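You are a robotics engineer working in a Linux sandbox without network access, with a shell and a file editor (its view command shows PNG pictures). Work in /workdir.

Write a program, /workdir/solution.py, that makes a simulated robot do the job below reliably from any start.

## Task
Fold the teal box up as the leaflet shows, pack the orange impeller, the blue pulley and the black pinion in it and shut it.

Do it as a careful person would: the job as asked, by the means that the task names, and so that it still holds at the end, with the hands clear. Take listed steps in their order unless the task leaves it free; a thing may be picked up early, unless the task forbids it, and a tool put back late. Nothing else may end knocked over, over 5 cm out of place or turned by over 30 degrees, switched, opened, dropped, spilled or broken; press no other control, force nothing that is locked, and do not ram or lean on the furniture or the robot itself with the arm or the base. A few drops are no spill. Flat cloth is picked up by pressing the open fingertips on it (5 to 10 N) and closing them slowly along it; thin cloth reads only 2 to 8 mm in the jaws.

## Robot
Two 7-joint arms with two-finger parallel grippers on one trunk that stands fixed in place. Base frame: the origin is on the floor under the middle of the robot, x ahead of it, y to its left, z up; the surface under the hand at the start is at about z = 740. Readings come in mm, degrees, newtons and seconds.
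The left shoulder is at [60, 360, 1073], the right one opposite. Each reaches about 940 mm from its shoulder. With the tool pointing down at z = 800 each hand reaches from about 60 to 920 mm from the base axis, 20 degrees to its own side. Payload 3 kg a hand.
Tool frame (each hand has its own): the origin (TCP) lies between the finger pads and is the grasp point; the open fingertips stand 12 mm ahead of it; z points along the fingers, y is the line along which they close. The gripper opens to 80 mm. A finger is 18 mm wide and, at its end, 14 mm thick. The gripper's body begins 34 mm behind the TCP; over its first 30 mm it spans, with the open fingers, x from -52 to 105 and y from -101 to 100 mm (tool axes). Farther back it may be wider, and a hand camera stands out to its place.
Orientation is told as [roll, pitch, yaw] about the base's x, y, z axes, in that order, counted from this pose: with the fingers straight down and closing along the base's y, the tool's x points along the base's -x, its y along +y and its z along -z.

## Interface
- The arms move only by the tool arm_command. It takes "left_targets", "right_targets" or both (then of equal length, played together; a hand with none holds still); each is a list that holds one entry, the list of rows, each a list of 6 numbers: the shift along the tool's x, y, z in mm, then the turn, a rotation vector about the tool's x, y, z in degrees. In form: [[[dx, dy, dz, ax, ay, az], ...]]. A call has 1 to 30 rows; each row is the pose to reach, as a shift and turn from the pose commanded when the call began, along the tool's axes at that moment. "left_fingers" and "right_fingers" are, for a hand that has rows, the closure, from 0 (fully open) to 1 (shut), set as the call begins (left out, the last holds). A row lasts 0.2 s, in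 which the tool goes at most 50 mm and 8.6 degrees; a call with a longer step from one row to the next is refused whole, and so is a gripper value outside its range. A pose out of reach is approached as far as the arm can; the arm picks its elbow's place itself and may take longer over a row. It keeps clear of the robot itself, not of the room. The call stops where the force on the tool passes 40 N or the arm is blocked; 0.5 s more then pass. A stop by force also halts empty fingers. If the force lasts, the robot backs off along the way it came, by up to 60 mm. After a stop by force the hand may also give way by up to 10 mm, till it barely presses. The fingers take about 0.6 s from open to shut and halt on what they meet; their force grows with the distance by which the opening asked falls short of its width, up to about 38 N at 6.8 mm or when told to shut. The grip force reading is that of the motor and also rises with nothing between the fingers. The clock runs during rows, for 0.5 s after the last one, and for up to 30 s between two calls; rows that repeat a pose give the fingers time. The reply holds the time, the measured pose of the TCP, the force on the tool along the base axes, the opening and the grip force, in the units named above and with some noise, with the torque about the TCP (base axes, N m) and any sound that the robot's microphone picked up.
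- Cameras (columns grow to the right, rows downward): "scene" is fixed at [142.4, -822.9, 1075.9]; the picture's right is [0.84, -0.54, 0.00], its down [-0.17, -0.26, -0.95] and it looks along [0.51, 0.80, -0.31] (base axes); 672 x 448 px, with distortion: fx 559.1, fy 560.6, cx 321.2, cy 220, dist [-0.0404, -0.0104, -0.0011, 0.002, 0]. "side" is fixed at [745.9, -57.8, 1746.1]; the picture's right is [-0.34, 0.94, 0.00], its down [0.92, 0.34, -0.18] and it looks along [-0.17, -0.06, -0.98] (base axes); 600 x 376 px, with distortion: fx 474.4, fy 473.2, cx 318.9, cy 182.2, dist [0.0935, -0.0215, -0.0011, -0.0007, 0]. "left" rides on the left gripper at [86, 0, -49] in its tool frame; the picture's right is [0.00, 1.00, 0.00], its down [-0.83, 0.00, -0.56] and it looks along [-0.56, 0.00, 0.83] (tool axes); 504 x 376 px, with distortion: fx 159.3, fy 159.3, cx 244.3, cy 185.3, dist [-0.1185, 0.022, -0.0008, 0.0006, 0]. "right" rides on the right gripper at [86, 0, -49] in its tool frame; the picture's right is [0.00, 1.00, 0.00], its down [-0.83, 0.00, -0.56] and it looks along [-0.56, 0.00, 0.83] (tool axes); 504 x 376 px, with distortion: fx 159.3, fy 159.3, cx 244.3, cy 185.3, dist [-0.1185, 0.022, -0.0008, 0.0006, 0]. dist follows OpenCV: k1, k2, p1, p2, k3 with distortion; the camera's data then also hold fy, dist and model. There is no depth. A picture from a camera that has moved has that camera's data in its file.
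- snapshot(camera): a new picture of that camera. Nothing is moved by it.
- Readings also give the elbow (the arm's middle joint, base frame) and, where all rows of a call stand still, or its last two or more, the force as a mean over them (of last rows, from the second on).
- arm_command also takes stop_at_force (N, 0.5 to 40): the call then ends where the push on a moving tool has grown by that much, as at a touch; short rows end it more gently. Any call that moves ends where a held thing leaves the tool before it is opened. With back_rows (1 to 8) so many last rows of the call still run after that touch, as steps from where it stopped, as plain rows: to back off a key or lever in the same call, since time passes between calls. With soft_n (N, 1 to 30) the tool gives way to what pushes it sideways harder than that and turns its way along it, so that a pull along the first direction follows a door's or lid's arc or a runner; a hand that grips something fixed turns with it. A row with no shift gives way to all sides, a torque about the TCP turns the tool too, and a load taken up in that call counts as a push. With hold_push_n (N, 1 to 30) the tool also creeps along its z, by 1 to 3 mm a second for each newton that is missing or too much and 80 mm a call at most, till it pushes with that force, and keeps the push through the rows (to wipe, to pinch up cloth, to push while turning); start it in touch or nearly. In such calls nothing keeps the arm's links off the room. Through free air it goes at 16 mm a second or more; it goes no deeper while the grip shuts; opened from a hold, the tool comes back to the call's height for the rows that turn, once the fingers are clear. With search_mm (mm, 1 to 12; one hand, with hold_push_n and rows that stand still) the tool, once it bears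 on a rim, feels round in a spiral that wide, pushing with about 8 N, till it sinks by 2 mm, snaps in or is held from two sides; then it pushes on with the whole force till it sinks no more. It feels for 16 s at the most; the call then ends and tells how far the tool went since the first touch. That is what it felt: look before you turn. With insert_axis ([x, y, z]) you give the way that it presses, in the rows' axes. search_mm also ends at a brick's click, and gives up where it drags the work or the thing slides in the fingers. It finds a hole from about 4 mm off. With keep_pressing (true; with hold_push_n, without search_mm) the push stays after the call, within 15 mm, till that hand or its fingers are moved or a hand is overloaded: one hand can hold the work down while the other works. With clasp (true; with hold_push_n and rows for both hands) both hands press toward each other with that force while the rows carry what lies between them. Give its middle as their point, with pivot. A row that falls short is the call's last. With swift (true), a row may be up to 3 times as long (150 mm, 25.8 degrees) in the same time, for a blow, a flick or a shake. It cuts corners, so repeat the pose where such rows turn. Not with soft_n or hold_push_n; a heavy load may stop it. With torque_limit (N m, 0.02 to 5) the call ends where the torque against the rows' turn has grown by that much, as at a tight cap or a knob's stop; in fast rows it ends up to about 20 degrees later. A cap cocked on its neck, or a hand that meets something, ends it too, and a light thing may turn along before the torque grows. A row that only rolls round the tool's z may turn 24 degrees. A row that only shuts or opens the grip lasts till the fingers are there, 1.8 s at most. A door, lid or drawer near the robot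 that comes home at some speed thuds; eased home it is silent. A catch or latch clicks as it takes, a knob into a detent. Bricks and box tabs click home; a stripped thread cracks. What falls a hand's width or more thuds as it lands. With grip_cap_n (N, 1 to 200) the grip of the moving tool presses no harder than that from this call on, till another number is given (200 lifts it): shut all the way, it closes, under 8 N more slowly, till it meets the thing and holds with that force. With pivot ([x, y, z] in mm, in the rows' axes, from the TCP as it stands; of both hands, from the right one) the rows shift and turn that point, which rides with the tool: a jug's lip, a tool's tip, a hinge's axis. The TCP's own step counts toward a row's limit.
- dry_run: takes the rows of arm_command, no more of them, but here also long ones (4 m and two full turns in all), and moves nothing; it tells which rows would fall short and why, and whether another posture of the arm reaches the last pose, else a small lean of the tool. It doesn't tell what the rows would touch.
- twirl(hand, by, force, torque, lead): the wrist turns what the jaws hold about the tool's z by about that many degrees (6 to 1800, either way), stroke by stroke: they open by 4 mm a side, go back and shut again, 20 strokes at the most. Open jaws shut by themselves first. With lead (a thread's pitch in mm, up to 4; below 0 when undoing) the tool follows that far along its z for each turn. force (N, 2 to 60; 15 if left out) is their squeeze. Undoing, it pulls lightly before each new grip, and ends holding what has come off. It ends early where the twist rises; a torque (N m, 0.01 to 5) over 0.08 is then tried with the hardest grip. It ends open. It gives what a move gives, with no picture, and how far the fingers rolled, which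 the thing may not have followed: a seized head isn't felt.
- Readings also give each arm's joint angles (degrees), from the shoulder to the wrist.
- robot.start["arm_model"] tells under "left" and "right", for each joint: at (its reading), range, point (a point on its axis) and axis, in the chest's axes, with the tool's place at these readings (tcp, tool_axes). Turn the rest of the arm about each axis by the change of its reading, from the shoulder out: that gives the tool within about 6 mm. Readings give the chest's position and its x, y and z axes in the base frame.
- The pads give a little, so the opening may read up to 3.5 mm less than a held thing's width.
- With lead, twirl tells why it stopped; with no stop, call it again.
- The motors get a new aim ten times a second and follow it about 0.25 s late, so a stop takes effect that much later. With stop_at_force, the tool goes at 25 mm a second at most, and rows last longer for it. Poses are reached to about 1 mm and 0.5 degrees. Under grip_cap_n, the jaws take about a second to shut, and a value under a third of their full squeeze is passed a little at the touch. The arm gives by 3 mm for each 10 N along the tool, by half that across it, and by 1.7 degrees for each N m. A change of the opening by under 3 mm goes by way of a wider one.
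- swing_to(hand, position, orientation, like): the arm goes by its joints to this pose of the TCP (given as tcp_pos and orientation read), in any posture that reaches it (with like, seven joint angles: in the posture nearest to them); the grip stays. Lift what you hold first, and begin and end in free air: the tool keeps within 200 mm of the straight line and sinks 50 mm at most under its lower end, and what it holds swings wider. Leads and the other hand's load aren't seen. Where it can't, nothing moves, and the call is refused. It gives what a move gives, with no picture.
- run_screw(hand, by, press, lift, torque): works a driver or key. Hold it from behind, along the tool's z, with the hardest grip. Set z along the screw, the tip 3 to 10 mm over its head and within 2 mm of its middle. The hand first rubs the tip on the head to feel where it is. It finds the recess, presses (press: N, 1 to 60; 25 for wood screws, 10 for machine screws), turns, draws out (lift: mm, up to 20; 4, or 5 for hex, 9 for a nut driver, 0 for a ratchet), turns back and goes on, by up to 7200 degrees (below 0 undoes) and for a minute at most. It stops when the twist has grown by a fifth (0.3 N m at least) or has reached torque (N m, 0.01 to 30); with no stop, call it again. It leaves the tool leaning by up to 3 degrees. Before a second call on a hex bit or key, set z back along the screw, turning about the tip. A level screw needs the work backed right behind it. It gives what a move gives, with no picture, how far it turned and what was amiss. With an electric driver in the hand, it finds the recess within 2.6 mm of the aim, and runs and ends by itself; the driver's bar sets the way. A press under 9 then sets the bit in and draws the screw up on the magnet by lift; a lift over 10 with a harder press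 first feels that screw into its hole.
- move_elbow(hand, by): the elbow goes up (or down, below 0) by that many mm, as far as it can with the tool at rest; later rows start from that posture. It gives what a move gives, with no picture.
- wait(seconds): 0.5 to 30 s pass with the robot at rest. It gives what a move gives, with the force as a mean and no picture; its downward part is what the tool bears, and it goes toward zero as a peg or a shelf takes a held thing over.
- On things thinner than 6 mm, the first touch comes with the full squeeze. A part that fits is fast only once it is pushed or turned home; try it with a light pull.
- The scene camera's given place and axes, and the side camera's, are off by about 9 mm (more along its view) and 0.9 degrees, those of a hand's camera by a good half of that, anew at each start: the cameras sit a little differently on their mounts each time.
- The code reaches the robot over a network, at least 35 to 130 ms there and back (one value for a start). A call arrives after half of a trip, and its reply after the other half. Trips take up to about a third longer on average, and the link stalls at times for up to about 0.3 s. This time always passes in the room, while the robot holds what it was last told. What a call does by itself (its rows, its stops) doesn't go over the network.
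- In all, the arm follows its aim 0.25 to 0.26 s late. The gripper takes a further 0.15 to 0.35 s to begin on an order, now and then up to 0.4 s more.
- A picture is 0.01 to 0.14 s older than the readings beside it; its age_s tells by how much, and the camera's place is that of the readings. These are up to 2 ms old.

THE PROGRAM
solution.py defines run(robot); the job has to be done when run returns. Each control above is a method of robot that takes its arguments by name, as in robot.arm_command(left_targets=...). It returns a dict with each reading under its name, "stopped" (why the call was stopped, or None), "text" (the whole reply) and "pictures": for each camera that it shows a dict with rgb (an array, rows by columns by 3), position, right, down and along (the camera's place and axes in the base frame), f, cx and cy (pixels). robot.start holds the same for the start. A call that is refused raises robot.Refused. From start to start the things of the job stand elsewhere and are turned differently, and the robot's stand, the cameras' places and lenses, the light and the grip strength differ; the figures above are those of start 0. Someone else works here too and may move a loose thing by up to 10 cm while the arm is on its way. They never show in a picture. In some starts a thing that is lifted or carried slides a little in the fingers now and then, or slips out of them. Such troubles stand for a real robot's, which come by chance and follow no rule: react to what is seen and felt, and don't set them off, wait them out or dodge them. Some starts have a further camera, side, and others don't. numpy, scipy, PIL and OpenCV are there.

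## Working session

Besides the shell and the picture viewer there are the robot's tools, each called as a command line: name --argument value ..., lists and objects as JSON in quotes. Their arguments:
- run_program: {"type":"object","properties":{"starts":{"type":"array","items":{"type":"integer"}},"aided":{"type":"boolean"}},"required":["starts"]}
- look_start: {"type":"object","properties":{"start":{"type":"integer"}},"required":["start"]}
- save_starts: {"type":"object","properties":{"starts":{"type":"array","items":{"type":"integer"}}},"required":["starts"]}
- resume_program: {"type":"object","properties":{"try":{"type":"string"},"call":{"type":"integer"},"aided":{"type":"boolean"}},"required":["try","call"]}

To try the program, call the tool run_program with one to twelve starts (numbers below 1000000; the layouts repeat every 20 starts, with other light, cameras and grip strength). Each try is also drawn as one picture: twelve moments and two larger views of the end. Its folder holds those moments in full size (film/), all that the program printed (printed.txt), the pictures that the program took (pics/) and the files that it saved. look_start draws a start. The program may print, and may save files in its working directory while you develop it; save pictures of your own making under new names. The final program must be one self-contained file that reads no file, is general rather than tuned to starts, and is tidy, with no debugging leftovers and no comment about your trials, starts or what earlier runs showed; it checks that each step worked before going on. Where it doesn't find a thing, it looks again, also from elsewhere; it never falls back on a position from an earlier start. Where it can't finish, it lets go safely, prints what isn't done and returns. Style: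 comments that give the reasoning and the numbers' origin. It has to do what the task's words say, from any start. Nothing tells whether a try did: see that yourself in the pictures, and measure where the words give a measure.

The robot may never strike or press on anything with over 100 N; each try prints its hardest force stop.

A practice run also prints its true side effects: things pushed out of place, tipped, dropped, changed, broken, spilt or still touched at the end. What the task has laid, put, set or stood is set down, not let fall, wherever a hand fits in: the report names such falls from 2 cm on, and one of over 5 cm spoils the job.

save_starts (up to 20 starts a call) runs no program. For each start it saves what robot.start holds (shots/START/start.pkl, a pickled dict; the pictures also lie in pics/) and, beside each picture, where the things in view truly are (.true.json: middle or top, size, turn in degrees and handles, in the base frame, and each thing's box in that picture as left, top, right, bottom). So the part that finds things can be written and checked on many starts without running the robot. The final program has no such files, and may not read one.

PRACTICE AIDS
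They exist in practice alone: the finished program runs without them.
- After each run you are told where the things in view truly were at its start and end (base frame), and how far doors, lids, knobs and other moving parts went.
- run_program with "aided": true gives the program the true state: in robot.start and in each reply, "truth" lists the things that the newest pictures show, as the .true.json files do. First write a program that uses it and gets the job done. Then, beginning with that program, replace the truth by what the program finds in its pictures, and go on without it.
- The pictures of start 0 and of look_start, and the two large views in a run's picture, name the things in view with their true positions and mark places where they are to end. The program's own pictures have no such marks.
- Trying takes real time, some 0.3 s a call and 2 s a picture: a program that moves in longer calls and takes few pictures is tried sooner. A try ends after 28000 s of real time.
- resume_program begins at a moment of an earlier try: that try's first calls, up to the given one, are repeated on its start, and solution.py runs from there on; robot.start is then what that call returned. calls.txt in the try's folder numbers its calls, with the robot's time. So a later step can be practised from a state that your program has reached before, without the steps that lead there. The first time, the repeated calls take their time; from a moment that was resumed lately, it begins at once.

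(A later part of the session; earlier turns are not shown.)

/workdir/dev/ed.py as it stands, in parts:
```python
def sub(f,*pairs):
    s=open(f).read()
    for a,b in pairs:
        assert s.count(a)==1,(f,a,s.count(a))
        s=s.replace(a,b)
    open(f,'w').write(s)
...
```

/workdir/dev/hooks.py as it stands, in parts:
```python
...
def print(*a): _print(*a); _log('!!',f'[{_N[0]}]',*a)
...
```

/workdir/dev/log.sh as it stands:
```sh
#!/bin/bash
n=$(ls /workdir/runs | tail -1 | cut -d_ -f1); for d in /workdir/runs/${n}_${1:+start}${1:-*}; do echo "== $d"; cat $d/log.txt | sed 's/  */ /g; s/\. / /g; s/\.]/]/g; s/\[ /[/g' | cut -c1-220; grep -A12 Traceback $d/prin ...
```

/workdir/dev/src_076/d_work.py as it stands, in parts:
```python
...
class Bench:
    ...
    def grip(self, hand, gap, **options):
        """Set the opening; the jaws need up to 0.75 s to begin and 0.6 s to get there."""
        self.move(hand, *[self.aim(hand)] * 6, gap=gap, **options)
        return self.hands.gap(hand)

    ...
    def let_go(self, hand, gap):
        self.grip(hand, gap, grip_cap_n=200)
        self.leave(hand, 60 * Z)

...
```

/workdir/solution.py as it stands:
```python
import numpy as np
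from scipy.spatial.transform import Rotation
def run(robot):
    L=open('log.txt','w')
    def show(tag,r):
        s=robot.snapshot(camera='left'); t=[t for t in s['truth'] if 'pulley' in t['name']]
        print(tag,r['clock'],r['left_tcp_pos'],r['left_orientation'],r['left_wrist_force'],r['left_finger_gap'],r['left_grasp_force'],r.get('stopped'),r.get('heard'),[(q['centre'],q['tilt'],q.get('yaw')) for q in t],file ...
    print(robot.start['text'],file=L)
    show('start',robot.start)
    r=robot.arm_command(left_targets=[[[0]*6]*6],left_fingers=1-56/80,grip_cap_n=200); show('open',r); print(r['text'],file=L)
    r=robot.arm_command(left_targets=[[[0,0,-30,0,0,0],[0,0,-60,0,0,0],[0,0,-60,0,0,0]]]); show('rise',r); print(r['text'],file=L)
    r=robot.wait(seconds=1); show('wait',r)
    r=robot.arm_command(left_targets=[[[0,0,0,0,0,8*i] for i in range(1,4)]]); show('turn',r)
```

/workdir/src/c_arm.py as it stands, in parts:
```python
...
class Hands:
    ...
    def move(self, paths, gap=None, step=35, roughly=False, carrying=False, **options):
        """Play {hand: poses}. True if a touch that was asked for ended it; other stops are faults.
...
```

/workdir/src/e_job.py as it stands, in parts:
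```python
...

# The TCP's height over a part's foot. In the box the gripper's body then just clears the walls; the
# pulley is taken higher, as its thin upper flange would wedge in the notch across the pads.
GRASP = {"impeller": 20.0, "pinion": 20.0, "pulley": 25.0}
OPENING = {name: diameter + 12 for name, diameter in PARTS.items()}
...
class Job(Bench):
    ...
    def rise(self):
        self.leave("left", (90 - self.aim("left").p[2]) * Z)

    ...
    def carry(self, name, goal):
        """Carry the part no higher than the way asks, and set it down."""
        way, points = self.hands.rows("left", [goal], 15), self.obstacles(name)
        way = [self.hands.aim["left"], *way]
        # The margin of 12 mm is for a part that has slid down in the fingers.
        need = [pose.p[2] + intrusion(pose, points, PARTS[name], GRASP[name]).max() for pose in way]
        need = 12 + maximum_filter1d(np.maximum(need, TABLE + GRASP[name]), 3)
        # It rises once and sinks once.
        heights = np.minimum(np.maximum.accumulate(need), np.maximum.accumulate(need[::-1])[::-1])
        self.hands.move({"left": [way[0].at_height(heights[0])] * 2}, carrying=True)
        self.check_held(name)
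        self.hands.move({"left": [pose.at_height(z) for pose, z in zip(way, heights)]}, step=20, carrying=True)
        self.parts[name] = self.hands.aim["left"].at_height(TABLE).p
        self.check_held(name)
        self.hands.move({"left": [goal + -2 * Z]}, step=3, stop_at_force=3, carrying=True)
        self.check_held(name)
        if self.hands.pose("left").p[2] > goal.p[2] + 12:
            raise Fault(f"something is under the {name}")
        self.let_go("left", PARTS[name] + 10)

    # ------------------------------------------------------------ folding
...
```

resume_program --try "076_start205" --call 511 --aided true

```text
start 205: the program ran to its end; ended at 815 s after 9 calls; force stops 0; side effects: blue pulley was let fall 4 cm into its place; picture: runs/077_start205/film.png
truly, at the start (base frame, mm): teal box middle [517.0, -173.0, 741.0], turned 178.0 degrees; orange impeller middle [746.0, 88.0, 752.0], turned -34.0 degrees; teal box inside top [517.0, -175.0, 743.0], turned 178.0 degrees; blue pulley middle [518.0, 101.0, 753.0], turned -56.0 degrees; black pinion middle [649.0, 82.0, 753.0], turned 37.0 degrees; teal box back wall middle [512.0, -285.0, 741.0], turned to -0.0 degrees (shut 90.0, open 0.0); teal box right back ear middle [406.0, -280.0, 741.0], turned to 0.0 degrees (shut 90.0, open 0.0); teal box lid middle [508.0, -392.0, 741.0], turned to 0.0 degrees (shut 90.0, open 0.0); teal box right lid wing middle [411.0, -391.0, 741.0], turned to 0.0 degrees (shut 90.0, open 0.0); teal box left back ear middle [619.0, -289.0, 741.0], turned to 0.0 degrees (shut 90.0, open 0.0); teal box right side middle [410.0, -169.0, 741.0], turned to -0.0 degrees (shut 90.0, open 0.0); teal box left lid wing middle [605.0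, -399.0, 741.0], turned to 0.0 degrees (shut 90.0, open 0.0); teal box left side middle [624.0, -177.0, 741.0], turned to -0.0 degrees (shut 90.0, open 0.0); teal box lid flap middle [504.0, -494.0, 741.0], turned to 0.0 degrees (shut 90.0, open 0.0); teal box front wall middle [521.0, -61.0, 741.0], turned to -0.0 degrees (shut 90.0, open 0.0); teal box right front ear middle [414.0, -56.0, 741.0], turned to -0.0 degrees (shut 90.0, open 0.0)
truly, at the end (base frame, mm): teal box middle [519.0, -53.0, 741.0], turned -180.0 degrees; orange impeller middle [553.0, -68.0, 755.0], turned -32.0 degrees; teal box inside top [519.0, -54.0, 743.0], turned -180.0 degrees; blue pulley middle [506.0, -22.0, 756.0], turned -149.0 degrees; black pinion middle [487.0, -69.0, 756.0], turned 52.0 degrees; teal box wall top middle [518.0, 31.0, 793.0], turned to 80.6 degrees (shut 90.0, open 0.0); teal box inner wall middle [518.0, 27.0, 768.0], turned to 98.5 degrees (shut 90.0, open 0.0); teal box front wall middle [518.0, 34.0, 767.0], turned to 89.5 degrees (shut 90.0, open 0.0); teal box right front ear middle [465.0, 30.0, 768.0], turned to 89.6 degrees (shut 90.0, open 0.0); teal box left front ear middle [571.0, 31.0, 768.0], turned to 89.6 degrees (shut 90.0, open 0.0); teal box lid flap middle [521.0, -343.0, 818.0], turned to 81.9 degrees (shut 90.0, open 0.0); teal box right side middle [437.0, -53.0, 767.0], turned to 88.7 degrees (shut 90.0, open 0.0); teal box left side middle [601.0, -52.0, 767.0], turned to 88.7 degrees (shut 90.0, open 0.0); teal box right back ear middle [466.0, -135.0, 768.0], turned to 93.3 degrees (shut 90.0, open 0.0); teal box left back ear middle [573.0, -134.0, 768.0], turned to 92.0 degrees (shut 90.0, open 0.0); teal box lid middle [520.0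, -267.0, 776.0], turned to -1.0 degrees (shut 90.0, open 0.0)
truly, parts that move: teal box back wall turns from 90 (shut) to 0 (open) degrees: -0 at the start, -0.9 to 15.8 on the way, 15.8 at the end; teal box right back ear turns from 90 (shut) to 0 (open) degrees: 0 at the start, -29.5 to 172 on the way, 93.3 at the end; teal box lid turns from 90 (shut) to 0 (open) degrees: 0 at the start, -1.5 to 6 on the way, -1 at the end; teal box right lid wing turns from 90 (shut) to 0 (open) degrees: 0 at the start, 0 to 172 on the way, 92.2 at the end; teal box left back ear turns from 90 (shut) to 0 (open) degrees: 0 at the start, -26.1 to 172 on the way, 92 at the end; teal box right side turns from 90 (shut) to 0 (open) degrees: -0 at the start, -0 to 147.7 on the way, 88.7 at the end; teal box left lid wing turns from 90 (shut) to 0 (open) degrees: 0 at the start, 0 to 86.3 on the way, 43.5 at the end; teal box left side turns from 90 (shut) to 0 (open) degrees: -0 at the start, -0 to 146.3 on the way, 88.7 at the end
```

```bash
cd /workdir; cat runs/077_start205/log.txt | cut -c1-330; ls runs/077_start205/pics | tail; python3 -c "
from PIL import Image
import glob
fs=sorted(glob.glob('runs/077_start205/pics/*left.png'))[-5:]
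print(fs)
ims=[Image.open(f).convert('RGB') for f in fs]
W,H=ims[0].size
m=Image.new('RGB',(W*3,H*2))
for i,im in enumerate(ims): m.paste(im,((i%3)*W,(i//3)*H))
m.save('/tmp/m.png')
"
```

```text
clock: 808.8
left_tcp_pos: [518.0, -18.7, 769.2]
left_orientation: [0.3, 0.1, -89.4]
left_wrist_force: [0.3, 0.3, 0.2]
left_ft_torque: [-0.03, 0.02, -0.01]
left_finger_gap: 43.7
left_grasp_force: 17.4
left_joint angles: [1.8, 45.7, 37.2, 112.7, -46.1, 37.2, -20.2]
left_elbow: [330.1, 301.5, 1245.4]
right_tcp_pos: [518.9, -312.6, 910.0]
right_orientation: [0.1, 0.2, 90.2]
right_wrist_force: [0.3, -0.7, 0.6]
right_ft_torque: [0.05, 0.01, 0.04]
right_finger_gap: 29.7
right_grasp_force: 0.1
right_joint angles: [18.3, 1.1, -12.3, 144.4, 0.1, 34.6, -84.3]
right_elbow: [148.1, -348.7, 1386.4]
left joints allow a turn about the tool's z of: [200.0, -200.0]
chest position: [0.1, 0.0, 1073.0]
chest axes: [[1.0, 0.0, 0.0], [0.0, 1.0, 0.0], [0.0, 0.0, 1.0]]
stopped in row 22 (left hand): the force on the tool changed by as much as was asked; the commanded pose now lies on the row's line, as far along as the tool got
start 808.8 [518.0, -18.7, 769.2] [0.3, 0.1, -89.4] [0.3, 0.3, 0.2] 43.7 17.4 stopped in row 22 (left hand): the force on the tool changed by as much as was asked; the commanded pose now lies on the row's line, as far along as the tool got None [([518.0, -20.0, 758.0], 3, -147.0)]
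open 811.0 [518.0, -18.7, 769.2] [0.3, 0.1, -89.5] [0.3, -0.1, 0.9] 55.4 0.0 None None [([512.0, -20.0, 758.0], 3, -147.0)]
clock: 811.0
left_tcp_pos: [518.0, -18.7, 769.2]
left_orientation: [0.3, 0.1, -89.5]
left_wrist_force: [0.3, -0.1, 0.9]
left_mean force: [-0.04, -0.16, 0.36]
left_ft_torque: [-0.03, -0.01, 0.0]
left_finger_gap: 55.4
left_grasp_force: 0.0
left_joint angles: [1.8, 45.7, 37.2, 112.7, -46.1, 37.2, -20.3]
left_elbow: [330.1, 301.5, 1245.4]
right_tcp_pos: [518.9, -312.7, 910.1]
right_orientation: [0.1, 0.2, 90.2]
right_wrist_force: [-0.7, 0.3, 0.7]
right_mean force: [0.11, 0.13, 0.08]
right_ft_torque: [0.0, 0.03, 0.01]
right_finger_gap: 29.7
right_grasp_force: 0.0
right_joint angles: [18.3, 1.1, -12.3, 144.4, 0.1, 34.6, -84.3]
right_elbow: [148.1, -348.7, 1386.4]
left joints allow a turn about the tool's z of: [200.0, -200.0]
chest position: [0.1, 0.0, 1073.0]
chest axes: [[1.0, 0.0, 0.0], [0.0, 1.0, 0.0], [0.0, 0.0, 1.0]]
rise 812.1 [516.4, -20.9, 829.5] [0.3, 0.1, -89.4] [0.1, -0.2, -0.8] 55.4 0.1 None None [([510.0, -22.0, 815.0], 5, -148.0)]
clock: 812.1
left_tcp_pos: [516.4, -20.9, 829.5]
left_orientation: [0.3, 0.1, -89.4]
left_wrist_force: [0.1, -0.2, -0.8]
left_ft_torque: [-0.02, 0.0, -0.02]
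left_finger_gap: 55.4
left_grasp_force: 0.1
left_joint angles: [-2.0, 38.7, 42.7, 115.2, -40.2, 41.5, -23.5]
left_elbow: [307.0, 312.8, 1279.2]
right_tcp_pos: [518.9, -312.6, 910.1]
right_orientation: [0.1, 0.2, 90.2]
right_wrist_force: [0.8, 0.6, -0.8]
right_ft_torque: [0.0, 0.03, -0.02]
right_finger_gap: 29.7
right_grasp_force: 0.1
right_joint angles: [18.3, 1.1, -12.3, 144.4, 0.1, 34.6, -84.3]
right_elbow: [148.1, -348.7, 1386.4]
left joints allow a turn about the tool's z of: [200.0, -200.0]
chest position: [0.1, 0.0, 1073.0]
chest axes: [[1.0, 0.0, 0.0], [0.0, 1.0, 0.0], [0.0, 0.0, 1.0]]
wait 813.8 [516.4, -21.0, 829.5] [0.3, 0.1, -89.4] [-0.4, -0.4, -0.6] 55.4 0.0 None None [([506.0, -22.0, 756.0], 0, -149.0)]
turn 814.9 [517.2, -19.8, 828.8] [0.3, 0.2, -113.5] [-0.6, 0.3, 1.0] 55.4 0.0 None None [([506.0, -22.0, 756.0], 0, -149.0)]
564_left.json
564_left.png
567_left.json
567_left.png
569_left.json
569_left.png
571_left.json
571_left.png
573_left.json
573_left.png
['runs/077_start205/pics/564_left.png', 'runs/077_start205/pics/567_left.png', 'runs/077_start205/pics/569_left.png', 'runs/077_start205/pics/571_left.png', 'runs/077_start205/pics/573_left.png']
```

View /tmp/m.png

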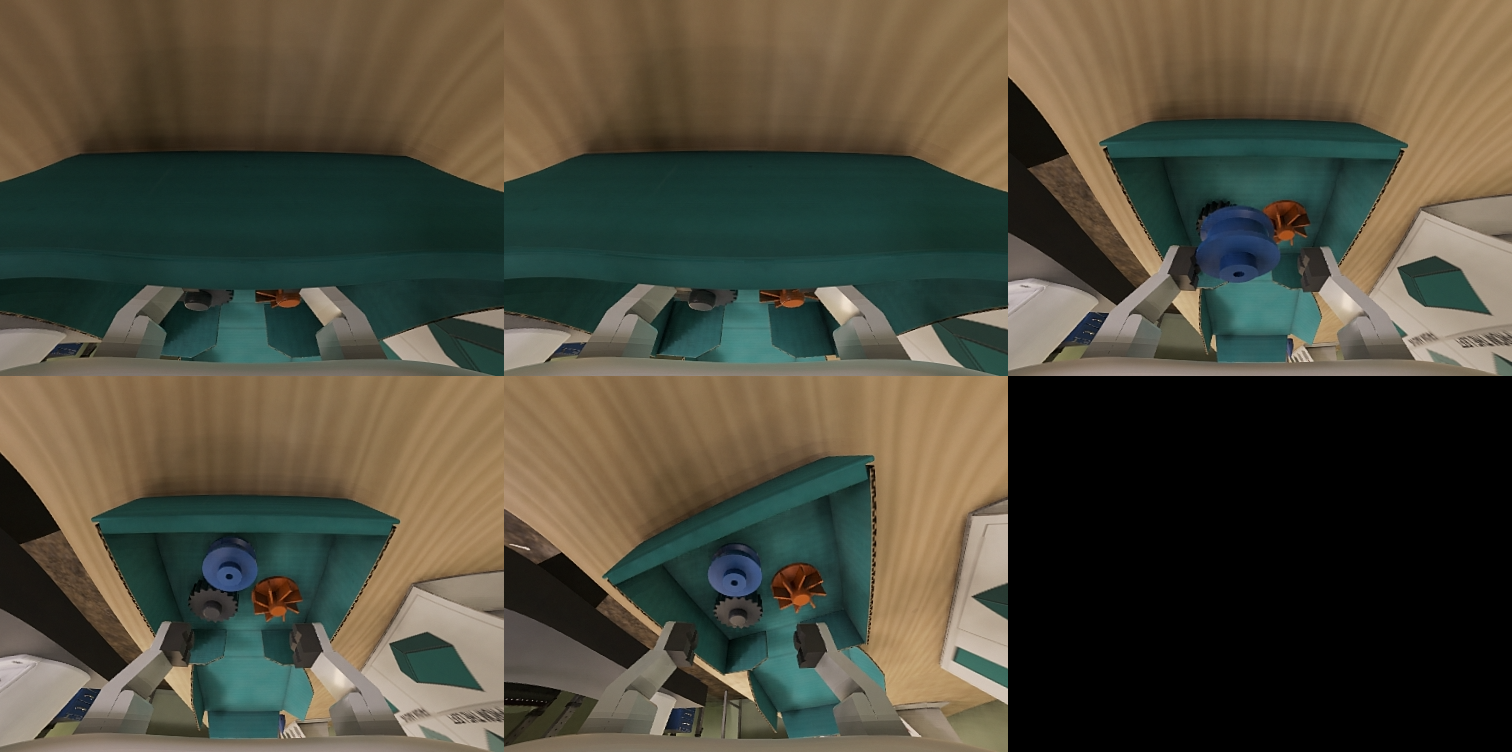

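```bash
cd /workdir; cat > dev/x4.py <<'E'
import numpy as np
def run(robot):
    L=open('log.txt','w')
    def show(tag,r):
        s=robot.snapshot(camera='right'); t=[t for t in s['truth'] if 'pulley' in t['name']]
        if not t: s=robot.snapshot(camera='left'); t=[t for t in s['truth'] if 'pulley' in t['name']]
        print(tag,r['clock'],r['left_tcp_pos'],r['left_wrist_force'],r['left_finger_gap'],r['left_grasp_force'],r.get('stopped'),r.get('heard'),[(q['centre'],q['tilt'],q.get('yaw')) for q in t],file=L,flush=True)
    r=robot.arm_command(left_targets=[[[0]*6]*6],left_fingers=1-56/80,grip_cap_n=200); show('open',r)
    r=robot.arm_command(left_targets=[[[0,0,3,0,0,0],[0,0,6,0,0,0],[0,0,6,0,0,0]]]); show('sink',r)
    r=robot.arm_command(left_targets=[[[0,0,-16,0,0,0],[0,0,-16,0,0,0]]]); show('rise10',r)
    r=robot.arm_command(left_targets=[[[0,0,-25,0,0,0],[0,0,-50,0,0,0],[0,0,-50,0,0,0]]]); show('rise',r)
    r=robot.wait(seconds=2); show('wait',r)
E
cp dev/x4.py solution.py
```

```text
(no output)
```

resume_program --try "076_start205" --call 511 --aided true

```text
start 205: the program ran to its end; ended at 817 s after 10 calls; force stops 0; side effects: none; picture: runs/078_start205/film.png
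truly, at the start (base frame, mm): teal box middle [517.0, -173.0, 741.0], turned 178.0 degrees; orange impeller middle [746.0, 88.0, 752.0], turned -34.0 degrees; teal box inside top [517.0, -175.0, 743.0], turned 178.0 degrees; blue pulley middle [518.0, 101.0, 753.0], turned -56.0 degrees; black pinion middle [649.0, 82.0, 753.0], turned 37.0 degrees; teal box back wall middle [512.0, -285.0, 741.0], turned to -0.0 degrees (shut 90.0, open 0.0); teal box right back ear middle [406.0, -280.0, 741.0], turned to 0.0 degrees (shut 90.0, open 0.0); teal box lid middle [508.0, -392.0, 741.0], turned to 0.0 degrees (shut 90.0, open 0.0); teal box right lid wing middle [411.0, -391.0, 741.0], turned to 0.0 degrees (shut 90.0, open 0.0); teal box left back ear middle [619.0, -289.0, 741.0], turned to 0.0 degrees (shut 90.0, open 0.0); teal box right side middle [410.0, -169.0, 741.0], turned to -0.0 degrees (shut 90.0, open 0.0); teal box left lid wing middle [605.0, -399.0, 741.0], turned to 0.0 degrees (shut 90.0, open 0.0); teal box left side middle [624.0, -177.0, 741.0], turned to -0.0 degrees (shut 90.0, open 0.0); teal box lid flap middle [504.0, -494.0, 741.0], turned to 0.0 degrees (shut 90.0, open 0.0); teal box front wall middle [521.0, -61.0, 741.0], turned to -0.0 degrees (shut 90.0, open 0.0); teal box right front ear middle [414.0, -56.0, 741.0], turned to -0.0 degrees (shut 90.0, open 0.0)
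truly, at the end (base frame, mm): teal box middle [519.0, -53.0, 741.0], turned -180.0 degrees; orange impeller middle [553.0, -68.0, 755.0], turned -32.0 degrees; teal box inside top [519.0, -54.0, 743.0], turned -180.0 degrees; blue pulley middle [513.0, -21.0, 756.0], turned -149.0 degrees; black pinion middle [487.0, -69.0, 756.0], turned 52.0 degrees; teal box wall top middle [518.0, 31.0, 793.0], turned to 80.6 degrees (shut 90.0, open 0.0); teal box inner wall middle [518.0, 27.0, 768.0], turned to 98.5 degrees (shut 90.0, open 0.0); teal box front wall middle [518.0, 34.0, 767.0], turned to 89.5 degrees (shut 90.0, open 0.0); teal box right front ear middle [465.0, 30.0, 768.0], turned to 89.6 degrees (shut 90.0, open 0.0); teal box left front ear middle [571.0, 31.0, 768.0], turned to 89.6 degrees (shut 90.0, open 0.0); teal box lid flap middle [521.0, -343.0, 818.0], turned to 81.9 degrees (shut 90.0, open 0.0); teal box right side middle [437.0, -53.0, 767.0], turned to 88.7 degrees (shut 90.0, open 0.0); teal box left side middle [601.0, -52.0, 767.0], turned to 88.7 degrees (shut 90.0, open 0.0); teal box right back ear middle [466.0, -135.0, 768.0], turned to 93.3 degrees (shut 90.0, open 0.0); teal box left back ear middle [573.0, -134.0, 768.0], turned to 92.0 degrees (shut 90.0, open 0.0); teal box lid middle [520.0, -267.0, 776.0], turned to -1.0 degrees (shut 90.0, open 0.0)
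truly, parts that move: teal box back wall turns from 90 (shut) to 0 (open) degrees: -0 at the start, -0 to -0 on the way, -0 at the end; teal box right back ear turns from 90 (shut) to 0 (open) degrees: 0 at the start, 0 to 93.3 on the way, 93.3 at the end; teal box lid turns from 90 (shut) to 0 (open) degrees: 0 at the start, -1 to 0 on the way, -1 at the end; teal box right lid wing turns from 90 (shut) to 0 (open) degrees: 0 at the start, 0 to 0 on the way, 0 at the end; teal box left back ear turns from 90 (shut) to 0 (open) degrees: 0 at the start, 0 to 92 on the way, 92 at the end; teal box right side turns from 90 (shut) to 0 (open) degrees: -0 at the start, -0 to 88.7 on the way, 88.7 at the end; teal box left lid wing turns from 90 (shut) to 0 (open) degrees: 0 at the start, 0 to 0 on the way, 0 at the end; teal box left side turns from 90 (shut) to 0 (open) degrees: -0 at the start, -0 to 88.7 on the way, 88.7 at the end
```

```bash
cd /workdir; cat runs/078_start205/log.txt | cut -c1-330
```

```text
open 810.9 [518.0, -18.7, 769.2] [-0.5, -0.5, 0.2] 55.4 0.1 None None [([512.0, -20.0, 758.0], 3, -147.0)]
sink 812.1 [518.5, -19.2, 768.8] [-0.1, 4.5, 12.9] 55.8 0.3 None None [([513.0, -20.0, 757.0], 2, -148.0)]
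rise10 813.1 [517.3, -20.2, 777.9] [0.7, -0.8, 0.1] 55.5 0.1 None None [([513.0, -21.0, 756.0], 0, -149.0)]
rise 814.3 [518.0, -19.6, 827.3] [-0.9, -0.1, -0.1] 55.5 0.1 None None [([513.0, -21.0, 756.0], 0, -149.0)]
wait 817.0 [518.0, -19.5, 827.1] [-0.9, 0.3, -1.0] 55.5 0.1 None None [([513.0, -21.0, 756.0], 0, -149.0)]
```

```bash
cd /workdir; grep -n "grip_cap_n=1[0-9]" dev/sol_0*.py; cat dev/x1.py | head -40; cat > dev/x4.py <<'E'
import numpy as np
from scipy.spatial.transform import Rotation
DOWN=np.diag([-1.,1,-1])
def run(robot):
    L=open('log.txt','w'); S={}
    def tru():
        s=robot.snapshot(camera='right'); t=[t for t in s['truth'] if 'pulley' in t['name']]
        if not t: s=robot.snapshot(camera='left'); t=[t for t in s['truth'] if 'pulley' in t['name']]
        return t[0]
    def go(ps,**k):
        rows=[[*((np.array(p)-S['a'])@S['R']),0,0,0] for p in ps]
        r=robot.arm_command(left_targets=[rows],**k); S['a']=np.array(ps[-1],float)
        if r['stopped']: S['a']=np.array(r['left_tcp_pos']); print('  stop',r['stopped'][:60],file=L)
        return r
    r=robot.arm_command(left_targets=[[[0]*6]*20],left_fingers=1-56/80,grip_cap_n=200)
    r=robot.arm_command(left_targets=[[[0,0,-6,0,0,0]]*10])
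    S['a']=np.array(r['left_tcp_pos']); S['R']=Rotation.from_euler('xyz',r['left_orientation'],degrees=True).as_matrix()@DOWN
    for cap,hs in ((18,np.arange(19,29,0.4)),(11,np.arange(19,29,0.4))):
        for h in hs:
            t=tru(); c=t['centre']; p=np.array([518,c[1],743+h]); up=p+(0,0,8)
            go([up,p,p],left_fingers=1-58/80)
            r=go([p]*9,left_fingers=1,grip_cap_n=cap); z=r['left_tcp_pos'][2]-743; g=r['left_finger_gap']; f=r['left_grasp_force']
            r=go([up]*10+[p+(0,0,3),p,p]); g2=r['left_finger_gap']
            r=go([p]*6+[up,up],left_fingers=1-56/80,grip_cap_n=200); t=tru()
            print(cap,f'h {z:.1f} gap {g} {g2} f {f}',t['centre'],t['tilt'],'STUCK' if t['centre'][2]>758 or abs(t['centre'][0]-518)>3 else '',file=L,flush=True)
            if t['centre'][2]>758: robot.wait(seconds=5)
E
cp dev/x4.py solution.py
```

```text
dev/sol_066.py:981:                self.move("left", *[self.aim("left")] * 9, gap=0, grip_cap_n=18)
dev/sol_067.py:1002:                self.move("left", *[self.aim("left")] * 9, gap=0, grip_cap_n=18)
dev/sol_068.py:1017:                self.move("left", *[self.aim("left")] * 9, gap=0, grip_cap_n=18)
dev/sol_072.py:1051:                    self.move("left", *[self.aim("left")] * 9, gap=0, grip_cap_n=18)
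dev/sol_076.py:1074:                    self.move("left", *[self.aim("left")] * 9, gap=0, grip_cap_n=18)
def run(robot):
    J,_=setup(robot); J.survey(); H=J.hands; n='blue pulley'
    for cap,hgt in ((200,25),(15,25),(200,27),(200,23.5),(15,22),(15,20)):
        out=[]
        for k in range(4):
            c=vec(*_T[n]['centre']); R=turn(Z,17*k-30)@DOWN; g=Pose((c[0]+(k%3-1)*2,c[1]+(k%2*2-1)*2,TABLE+hgt),R)
            if abs(c[2]-753)>2: _log('pulley odd',c); return
            H.move({'left':[g+45*Z,g+45*Z]},gap=80); H.settle('left'); H.move({'left':[g]},step=6)
            H.move({'left':[g]*8},gap=0,grip_cap_n=cap); gap=H.gap('left'); f=H.reading['left_grasp_force']
            H.move({'left':[g+12*Z]*2}); H.move({'left':[g+-2*Z]},step=3,stop_at_force=3)
            J.grip('left',56); H.settle('left'); H.move({'left':[g+10*Z]*2}); tru(J); c2=vec(*_T[n]['centre'])
            out.append(f"g{gap:.1f}/{f:.0f}N z{c2[2]-753:.0f}")
            if c2[2]>755:
                H.move({'left':[g+-4*Z]*2},step=4); H.move({'left':[g+10*Z]*2}); tru(J); out[-1]+=f" ->press z{_T[n]['centre'][2]-753:.0f}"
                if _T[n]['centre'][2]>755:
                    H.move({'left':[g,Pose(g.p,turn(Z,30)@R)+-2*Z,Pose(g.p,turn(Z,-30)@R)+-2*Z,g,g+10*Z]},gap=80); tru(J); out[-1]+=f" ->twist z{_T[n]['centre'][2]-753:.0f}"
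        _log(cap,hgt,out)
```

resume_program --try "076_start205" --call 511 --aided true

```text
start 205: the program ran to its end; ended at 1355 s after 302 calls; force stops 0; side effects: none; picture: runs/079_start205/film.png
truly, at the start (base frame, mm): teal box middle [517.0, -173.0, 741.0], turned 178.0 degrees; orange impeller middle [746.0, 88.0, 752.0], turned -34.0 degrees; teal box inside top [517.0, -175.0, 743.0], turned 178.0 degrees; blue pulley middle [518.0, 101.0, 753.0], turned -56.0 degrees; black pinion middle [649.0, 82.0, 753.0], turned 37.0 degrees; teal box back wall middle [512.0, -285.0, 741.0], turned to -0.0 degrees (shut 90.0, open 0.0); teal box right back ear middle [406.0, -280.0, 741.0], turned to 0.0 degrees (shut 90.0, open 0.0); teal box lid middle [508.0, -392.0, 741.0], turned to 0.0 degrees (shut 90.0, open 0.0); teal box right lid wing middle [411.0, -391.0, 741.0], turned to 0.0 degrees (shut 90.0, open 0.0); teal box left back ear middle [619.0, -289.0, 741.0], turned to 0.0 degrees (shut 90.0, open 0.0); teal box right side middle [410.0, -169.0, 741.0], turned to -0.0 degrees (shut 90.0, open 0.0); teal box left lid wing middle [605.0, -399.0, 741.0], turned to 0.0 degrees (shut 90.0, open 0.0); teal box left side middle [624.0, -177.0, 741.0], turned to -0.0 degrees (shut 90.0, open 0.0); teal box lid flap middle [504.0, -494.0, 741.0], turned to 0.0 degrees (shut 90.0, open 0.0); teal box front wall middle [521.0, -61.0, 741.0], turned to -0.0 degrees (shut 90.0, open 0.0); teal box right front ear middle [414.0, -56.0, 741.0], turned to -0.0 degrees (shut 90.0, open 0.0)
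truly, at the end (base frame, mm): teal box middle [519.0, -53.0, 741.0], turned -180.0 degrees; orange impeller middle [553.0, -68.0, 755.0], turned -32.0 degrees; teal box inside top [519.0, -54.0, 743.0], turned -180.0 degrees; blue pulley middle [517.0, -25.0, 756.0], turned -152.0 degrees; black pinion middle [487.0, -69.0, 756.0], turned 52.0 degrees; teal box inner wall middle [518.0, 27.0, 768.0], turned to 98.5 degrees (shut 90.0, open 0.0); teal box wall top middle [518.0, 31.0, 793.0], turned to 80.6 degrees (shut 90.0, open 0.0); teal box front wall middle [518.0, 34.0, 767.0], turned to 89.5 degrees (shut 90.0, open 0.0); teal box right front ear middle [465.0, 30.0, 768.0], turned to 89.6 degrees (shut 90.0, open 0.0); teal box left front ear middle [571.0, 31.0, 768.0], turned to 89.6 degrees (shut 90.0, open 0.0); teal box right side middle [437.0, -53.0, 767.0], turned to 88.7 degrees (shut 90.0, open 0.0); teal box left side middle [601.0, -52.0, 767.0], turned to 88.7 degrees (shut 90.0, open 0.0); teal box lid flap middle [521.0, -344.0, 817.0], turned to 81.8 degrees (shut 90.0, open 0.0); teal box right back ear middle [466.0, -135.0, 768.0], turned to 93.1 degrees (shut 90.0, open 0.0); teal box left back ear middle [573.0, -134.0, 768.0], turned to 91.9 degrees (shut 90.0, open 0.0); teal box back wall middle [520.0, -164.0, 748.0], turned to 15.7 degrees (shut 90.0, open 0.0)
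truly, parts that move: teal box back wall turns from 90 (shut) to 0 (open) degrees: -0 at the start, -0 to 15.7 on the way, 15.7 at the end; teal box right back ear turns from 90 (shut) to 0 (open) degrees: 0 at the start, 0 to 93.3 on the way, 93.1 at the end; teal box lid turns from 90 (shut) to 0 (open) degrees: 0 at the start, -1.1 to 0 on the way, -1.1 at the end; teal box right lid wing turns from 90 (shut) to 0 (open) degrees: 0 at the start, 0 to 0 on the way, 0 at the end; teal box left back ear turns from 90 (shut) to 0 (open) degrees: 0 at the start, 0 to 92 on the way, 91.9 at the end; teal box right side turns from 90 (shut) to 0 (open) degrees: -0 at the start, -0 to 88.7 on the way, 88.7 at the end; teal box left lid wing turns from 90 (shut) to 0 (open) degrees: 0 at the start, 0 to 0 on the way, 0 at the end; teal box left side turns from 90 (shut) to 0 (open) degrees: -0 at the start, -0 to 88.7 on the way, 88.7 at the end
```

```bash
cd /workdir; cat runs/079_start205/log.txt | cut -c1-130
```

```text
18 h 17.6 gap 44.4 44.4 f 17.3 [518.0, -21.0, 756.0] 0 
18 h 19.0 gap 44.1 44.1 f 16.9 [518.0, -22.0, 756.0] 0 
18 h 19.4 gap 44.6 44.0 f 17.0 [523.0, -22.0, 756.0] 0 STUCK
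18 h 20.1 gap 44.0 44.0 f 16.6 [512.0, -21.0, 756.0] 0 STUCK
18 h 20.4 gap 43.6 43.6 f 16.0 [518.0, -21.0, 756.0] 0 
18 h 20.5 gap 43.9 43.9 f 17.0 [512.0, -22.0, 756.0] 0 STUCK
18 h 21.8 gap 44.4 44.4 f 17.4 [518.0, -22.0, 756.0] 0 
18 h 22.3 gap 44.2 44.2 f 16.7 [518.0, -22.0, 756.0] 0 
18 h 22.7 gap 44.5 44.5 f 16.8 [518.0, -23.0, 756.0] 0 
18 h 22.2 gap 44.1 44.1 f 16.9 [518.0, -23.0, 756.0] 0 
18 h 22.2 gap 44.2 44.2 f 16.7 [518.0, -23.0, 756.0] 0 
18 h 23.4 gap 44.1 44.1 f 17.3 [518.0, -23.0, 756.0] 0 
18 h 23.9 gap 44.2 44.2 f 16.8 [519.0, -24.0, 756.0] 0 
18 h 24.1 gap 44.1 44.1 f 16.6 [518.0, -24.0, 756.0] 0 
18 h 24.6 gap 44.2 44.2 f 16.6 [518.0, -25.0, 756.0] 0 
18 h 25.3 gap 43.9 43.9 f 16.8 [518.0, -25.0, 756.0] 0 
18 h 24.8 gap 44.3 44.3 f 17.6 [518.0, -26.0, 756.0] 0 
18 h 25.0 gap 44.3 44.3 f 16.5 [518.0, -26.0, 756.0] 0 
18 h 26.5 gap 44.1 44.1 f 16.8 [512.0, -26.0, 756.0] 0 STUCK
18 h 27.3 gap 43.9 43.9 f 17.0 [517.0, -27.0, 756.0] 0 
18 h 26.4 gap 43.7 43.7 f 15.7 [513.0, -27.0, 756.0] 0 STUCK
18 h 27.0 gap 44.4 44.4 f 17.2 [518.0, -26.0, 756.0] 0 
18 h 27.0 gap 44.4 44.4 f 17.5 [518.0, -26.0, 756.0] 0 
18 h 28.5 gap 44.3 44.3 f 17.2 [518.0, -27.0, 756.0] 0 
18 h 28.2 gap 44.2 44.2 f 16.7 [518.0, -27.0, 756.0] 0 
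11 h 19.3 gap 44.6 44.6 f 8.6 [518.0, -27.0, 756.0] 0 
11 h 18.9 gap 44.6 44.6 f 8.7 [518.0, -28.0, 756.0] 0 
11 h 19.4 gap 44.5 44.5 f 8.7 [518.0, -26.0, 756.0] 0 
11 h 19.4 gap 44.6 44.6 f 9.3 [517.0, -26.0, 756.0] 0 
11 h 21.1 gap 44.3 44.3 f 8.1 [517.0, -26.0, 756.0] 0 
11 h 20.8 gap 44.6 44.6 f 8.6 [517.0, -27.0, 756.0] 0 
11 h 20.8 gap 44.6 44.6 f 8.9 [517.0, -26.0, 756.0] 0 
11 h 22.9 gap 44.6 44.6 f 8.8 [518.0, -26.0, 756.0] 0 
11 h 21.7 gap 44.6 44.6 f 8.9 [518.0, -26.0, 756.0] 0 
11 h 21.7 gap 44.5 44.5 f 8.5 [517.0, -26.0, 756.0] 0 
11 h 22.6 gap 44.4 44.4 f 8.3 [517.0, -26.0, 756.0] 0 
11 h 22.7 gap 44.5 44.5 f 8.7 [518.0, -26.0, 756.0] 0 
11 h 23.1 gap 44.5 44.5 f 9.1 [518.0, -25.0, 756.0] 0 
11 h 23.6 gap 44.8 44.8 f 8.5 [518.0, -25.0, 756.0] 0 
11 h 24.4 gap 44.4 44.4 f 8.8 [517.0, -26.0, 756.0] 0 
11 h 25.0 gap 44.6 44.6 f 8.6 [517.0, -26.0, 756.0] 0 
11 h 26.1 gap 44.6 44.5 f 8.6 [512.0, -26.0, 756.0] 0 STUCK
11 h 26.2 gap 44.2 44.2 f 8.8 [518.0, -26.0, 756.0] 0 
11 h 26.3 gap 44.5 44.5 f 8.6 [512.0, -26.0, 756.0] 0 STUCK
11 h 26.8 gap 44.4 44.4 f 8.7 [517.0, -25.0, 756.0] 0 
11 h 27.2 gap 44.5 44.5 f 8.7 [518.0, -25.0, 756.0] 0 
11 h 26.4 gap 44.5 44.4 f 8.8 [512.0, -26.0, 756.0] 0 STUCK
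11 h 27.6 gap 44.6 44.6 f 8.8 [518.0, -27.0, 756.0] 0 
11 h 27.9 gap 44.7 44.7 f 8.2 [518.0, -27.0, 756.0] 0 
11 h 29.2 gap 44.4 44.4 f 8.6 [517.0, -25.0, 756.0] 0 
```

```bash
cd /workdir
python3 - <<'E'
exec(open('dev/ed.py').read())
sub(E,('''# The TCP's height over a part's foot. In the box the gripper's body then just clears the walls; the
# pulley is taken higher, as its thin upper flange would wedge in the notch across the pads.
GRASP = {"impeller": 20.0, "pinion": 20.0, "pulley": 25.0}''','''# The TCP's height over a part's foot. In the box the gripper's body then just clears the walls.
# The pulley's thin upper flange would wedge in a seam of the pads at 20 and at 26.
GRASP = {"impeller": 20.0, "pinion": 20.0, "pulley": 23.0}'''),
('''        self.let_go("left", PARTS[name] + 10)
''','''        # A rim that clings to a pad comes off within 5 s, so the hand lingers low before it rises.
        self.grip("left", PARTS[name] + 10, grip_cap_n=200)
        self.move("left", *[self.aim("left") + 7 * Z] * 28)
        self.rise()
'''))
E
cat dev/ed.py; ls dev/v; python3 -c "
from PIL import Image
im=Image.open('runs/076_start205/pics/000_scene.png').convert('RGB'); print(im.size)
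im.crop((380,60,672,330)).resize((1168,1080),Image.LANCZOS).save('/tmp/m.png')"
```

```text
def sub(f,*pairs):
    s=open(f).read()
    for a,b in pairs:
        assert s.count(a)==1,(f,a,s.count(a))
        s=s.replace(a,b)
    open(f,'w').write(s)
def between(f,a,b):
    s=open(f).read(); return s[s.index(a):s.index(b,s.index(a))]
A,B,C,D,E=('src/'+n+'.py' for n in ('a_geo','b_see','c_arm','d_work','e_job'))
a.png
b.png
(672, 448)
```

View /tmp/m.png

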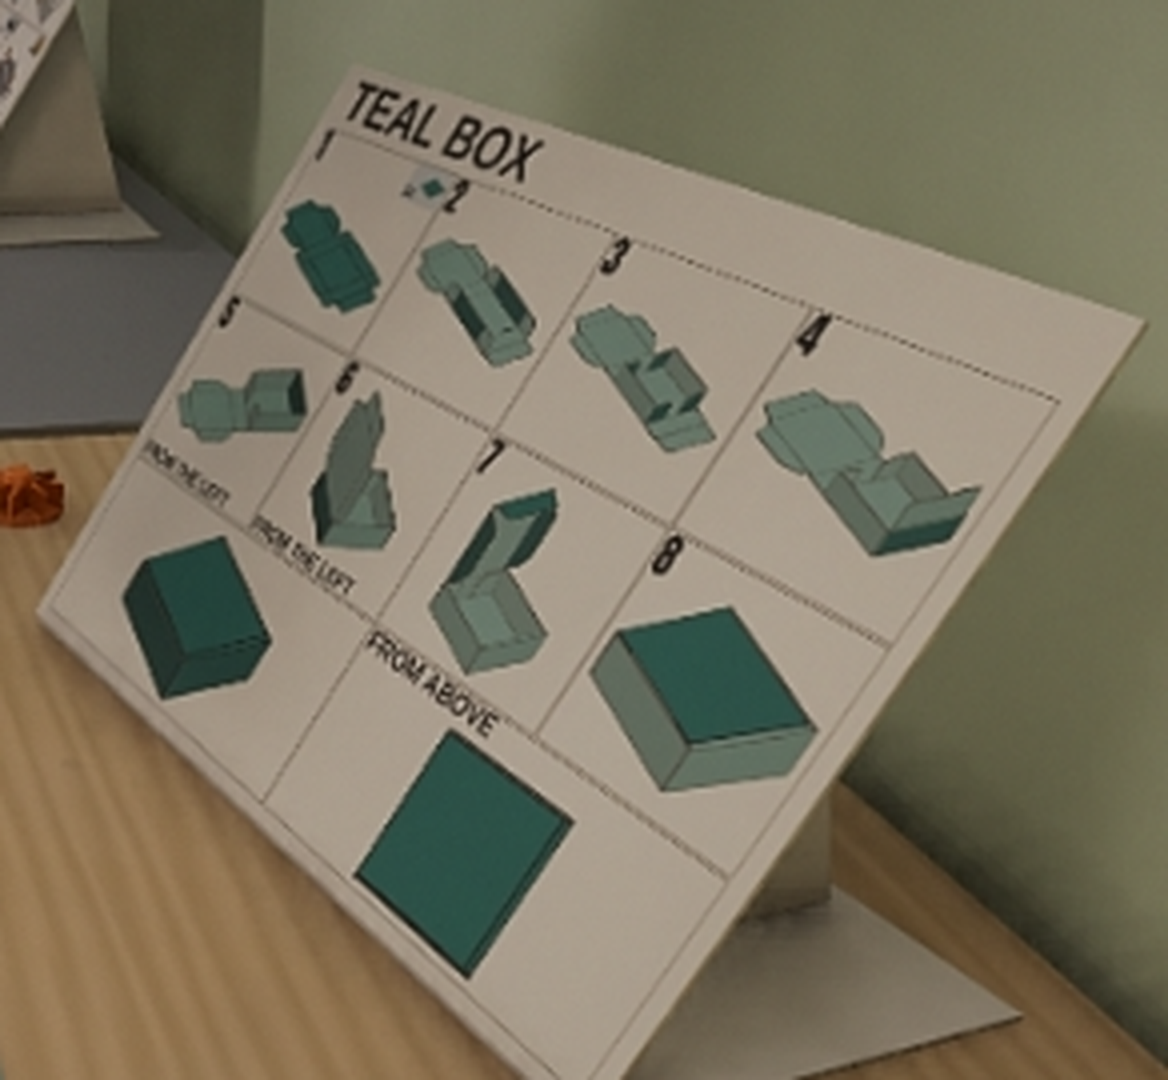

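```bash
cd /workdir; cat dev/vl.py dev/vb.sh dev/lg.sh; for s in 152 153 154 155 156 157 158 159 160 161 162 163; do echo $s $(grep '^#8' runs/072_start$s/log.txt) $(grep -A12 '^#8' runs/072_start$s/log.txt | grep look | tail -1 | cut -c1-40); done; sed -n '/^#8/,/^#12/p' runs/072_start154/log.txt
```

```text
import sys,time,json,glob; sys.path.insert(0,'dev')
exec(open('src/a_geo.py').read()); exec(open('src/b_see.py').read())
from tr import *
np.set_printoptions(suppress=True,precision=1,linewidth=200)
def load(f):
    p=json.load(open(f[:-4]+'.json')); p['rgb']=cv2.imread(f)[:,:,::-1].copy(); h='left' if 'left' in f else 'right'; v=View(h,p,colour_gains({'rgb':cv2.imread(f[:f.rindex('/')]+f'/000_{h}.png')[:,:,::-1]})); v.rgb=p['rgb']; v.f=f; return v
def views(d): return [load(f) for f in sorted(glob.glob(d+'/pics/*left.png')+glob.glob(d+'/pics/*right.png'))]
def draw(v,st,z=2):
    im=cv2.resize(v.rgb[:,:,::-1],None,fx=z,fy=z,interpolation=cv2.INTER_CUBIC)
    px=(v.outline(st)+.5)*z-.5
    for r in np.split(px,RIM_ENDS): cv2.polylines(im,[np.round(r*16).astype(np.int32)],True,(0,0,255),1,cv2.LINE_AA,4)
    return im
#!/bin/bash
# dev/vb.sh start from to [run]
n=${4:-$(ls /workdir/runs | tail -1 | cut -d_ -f1)}; awk -v a=$2 -v b=$3 '{for(i=1;i<=2;i++) if($i ~ /^[0-9]+$/){c=$i+0;break}} c>=a&&c<=b' /workdir/runs/${n}_start$1/verbose.txt | sed 's/  */ /g; s/\. / /g; s/\.]/]/g; s/\[ /[/g' | cut -c1-200
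#!/bin/bash
# short log: only faults, stops, big errors
bash /workdir/dev/log.sh $1 | grep -v -E '^ look [0-9]+ [-0-9,]+ mv[0-4] err -?[0-2],-?[0-3],-?[01] n [0-9]+ \| $' | sed -E 's/^(#[0-9]+) .* call ([0-9]+) t=.*/\1@\2/; s/^ look ([0-9]+) [-0-9,]+ (mv[0-9]+) err -?[0-2],-?[0-2],-?[01] n [0-9]+/ \2/; s/ mv[0-3] / /; s/ \| $//; s/\(the readings.*//' | tr '\n' ' ' | sed 's/== .workdir.runs./\n/g; s/!!/\n!!/g; s/  */ /g'; echo
152 #8 fold the near wing call 303 t=497 look 438 520,-51,180 mv2 err 0,1,0 n 3
153 #8 fold the near wing call 276 t=418 look 372 478,-54,180 mv2 err 1,1,-0 n
154 #8 fold the near wing call 296 t=459 look 423 532,-57,176 mv3 err -0,3,0 n
155 #8 fold the near wing call 298 t=488 look 405 482,-51,178 mv6 err -1,3,-0 n
156 #8 fold the near wing call 263 t=418 look 355 503,-55,180 mv3 err 1,2,-0 n
157 #8 fold the near wing call 303 t=485 look 422 524,-52,179 mv2 err 1,3,-0 n
158 #8 fold the near wing call 295 t=450 look 432 514,-50,180 mv0 err -0,4,0 n
159 #8 fold the near wing call 297 t=456 look 419 512,-53,180 mv2 err 1,1,0 n 1
160 #8 fold the near wing call 290 t=448 look 437 560,-56,178 mv0 err 0,-0,0 n
161 #8 fold the near wing call 278 t=414 look 393 452,-54,178 mv2 err 2,1,-1 n
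162 #8 fold the near wing call 286 t=442 look 420 520,-52,180 mv2 err 1,2,-1 n
163 #8 fold the near wing call 302 t=469 look 455 517,-52,181 mv1 err -1,2,1 n
#8 fold the near wing call 296 t=459
  look 322 534,-56,176 mv15 err 1,1,-0 n 116 nw~18 | 
  look 334 528,-57,176 mv6 err -1,1,-1 n 352 nw~92 | 
#9 fold the far wing call 334 t=518
  locate 339 impeller [ -65 -248] true [ -65 -247   12] t0 
  aside impeller [608. 187. 740.] lean 0
   to [624. 204. 740.]
  look 372 535,-60,175 mv6 err 3,2,-1 n 83 fw~27 | 
  look 384 530,-58,176 mv5 err -1,1,0 n 332 fw~45 | 
#10 fold the flap call 384 t=598
  look 411 532,-59,176 mv1 err 0,2,0 n 90 flap~24 | 
  look 423 532,-57,176 mv3 err -0,3,0 n 363 flap~80 | 
#11 raise the lid call 423 t=660
  look 426 532,-57,176 mv0 err -0,3,0 n 362  | 
  look 435 532,-60,177 mv3 err 0,-0,1 n 341  | 
  look 455 532,-60,176 mv1 err -1,0,0 n 289 bw~17 lid~-3 | 
#12 pack the impeller call 455 t=708
```

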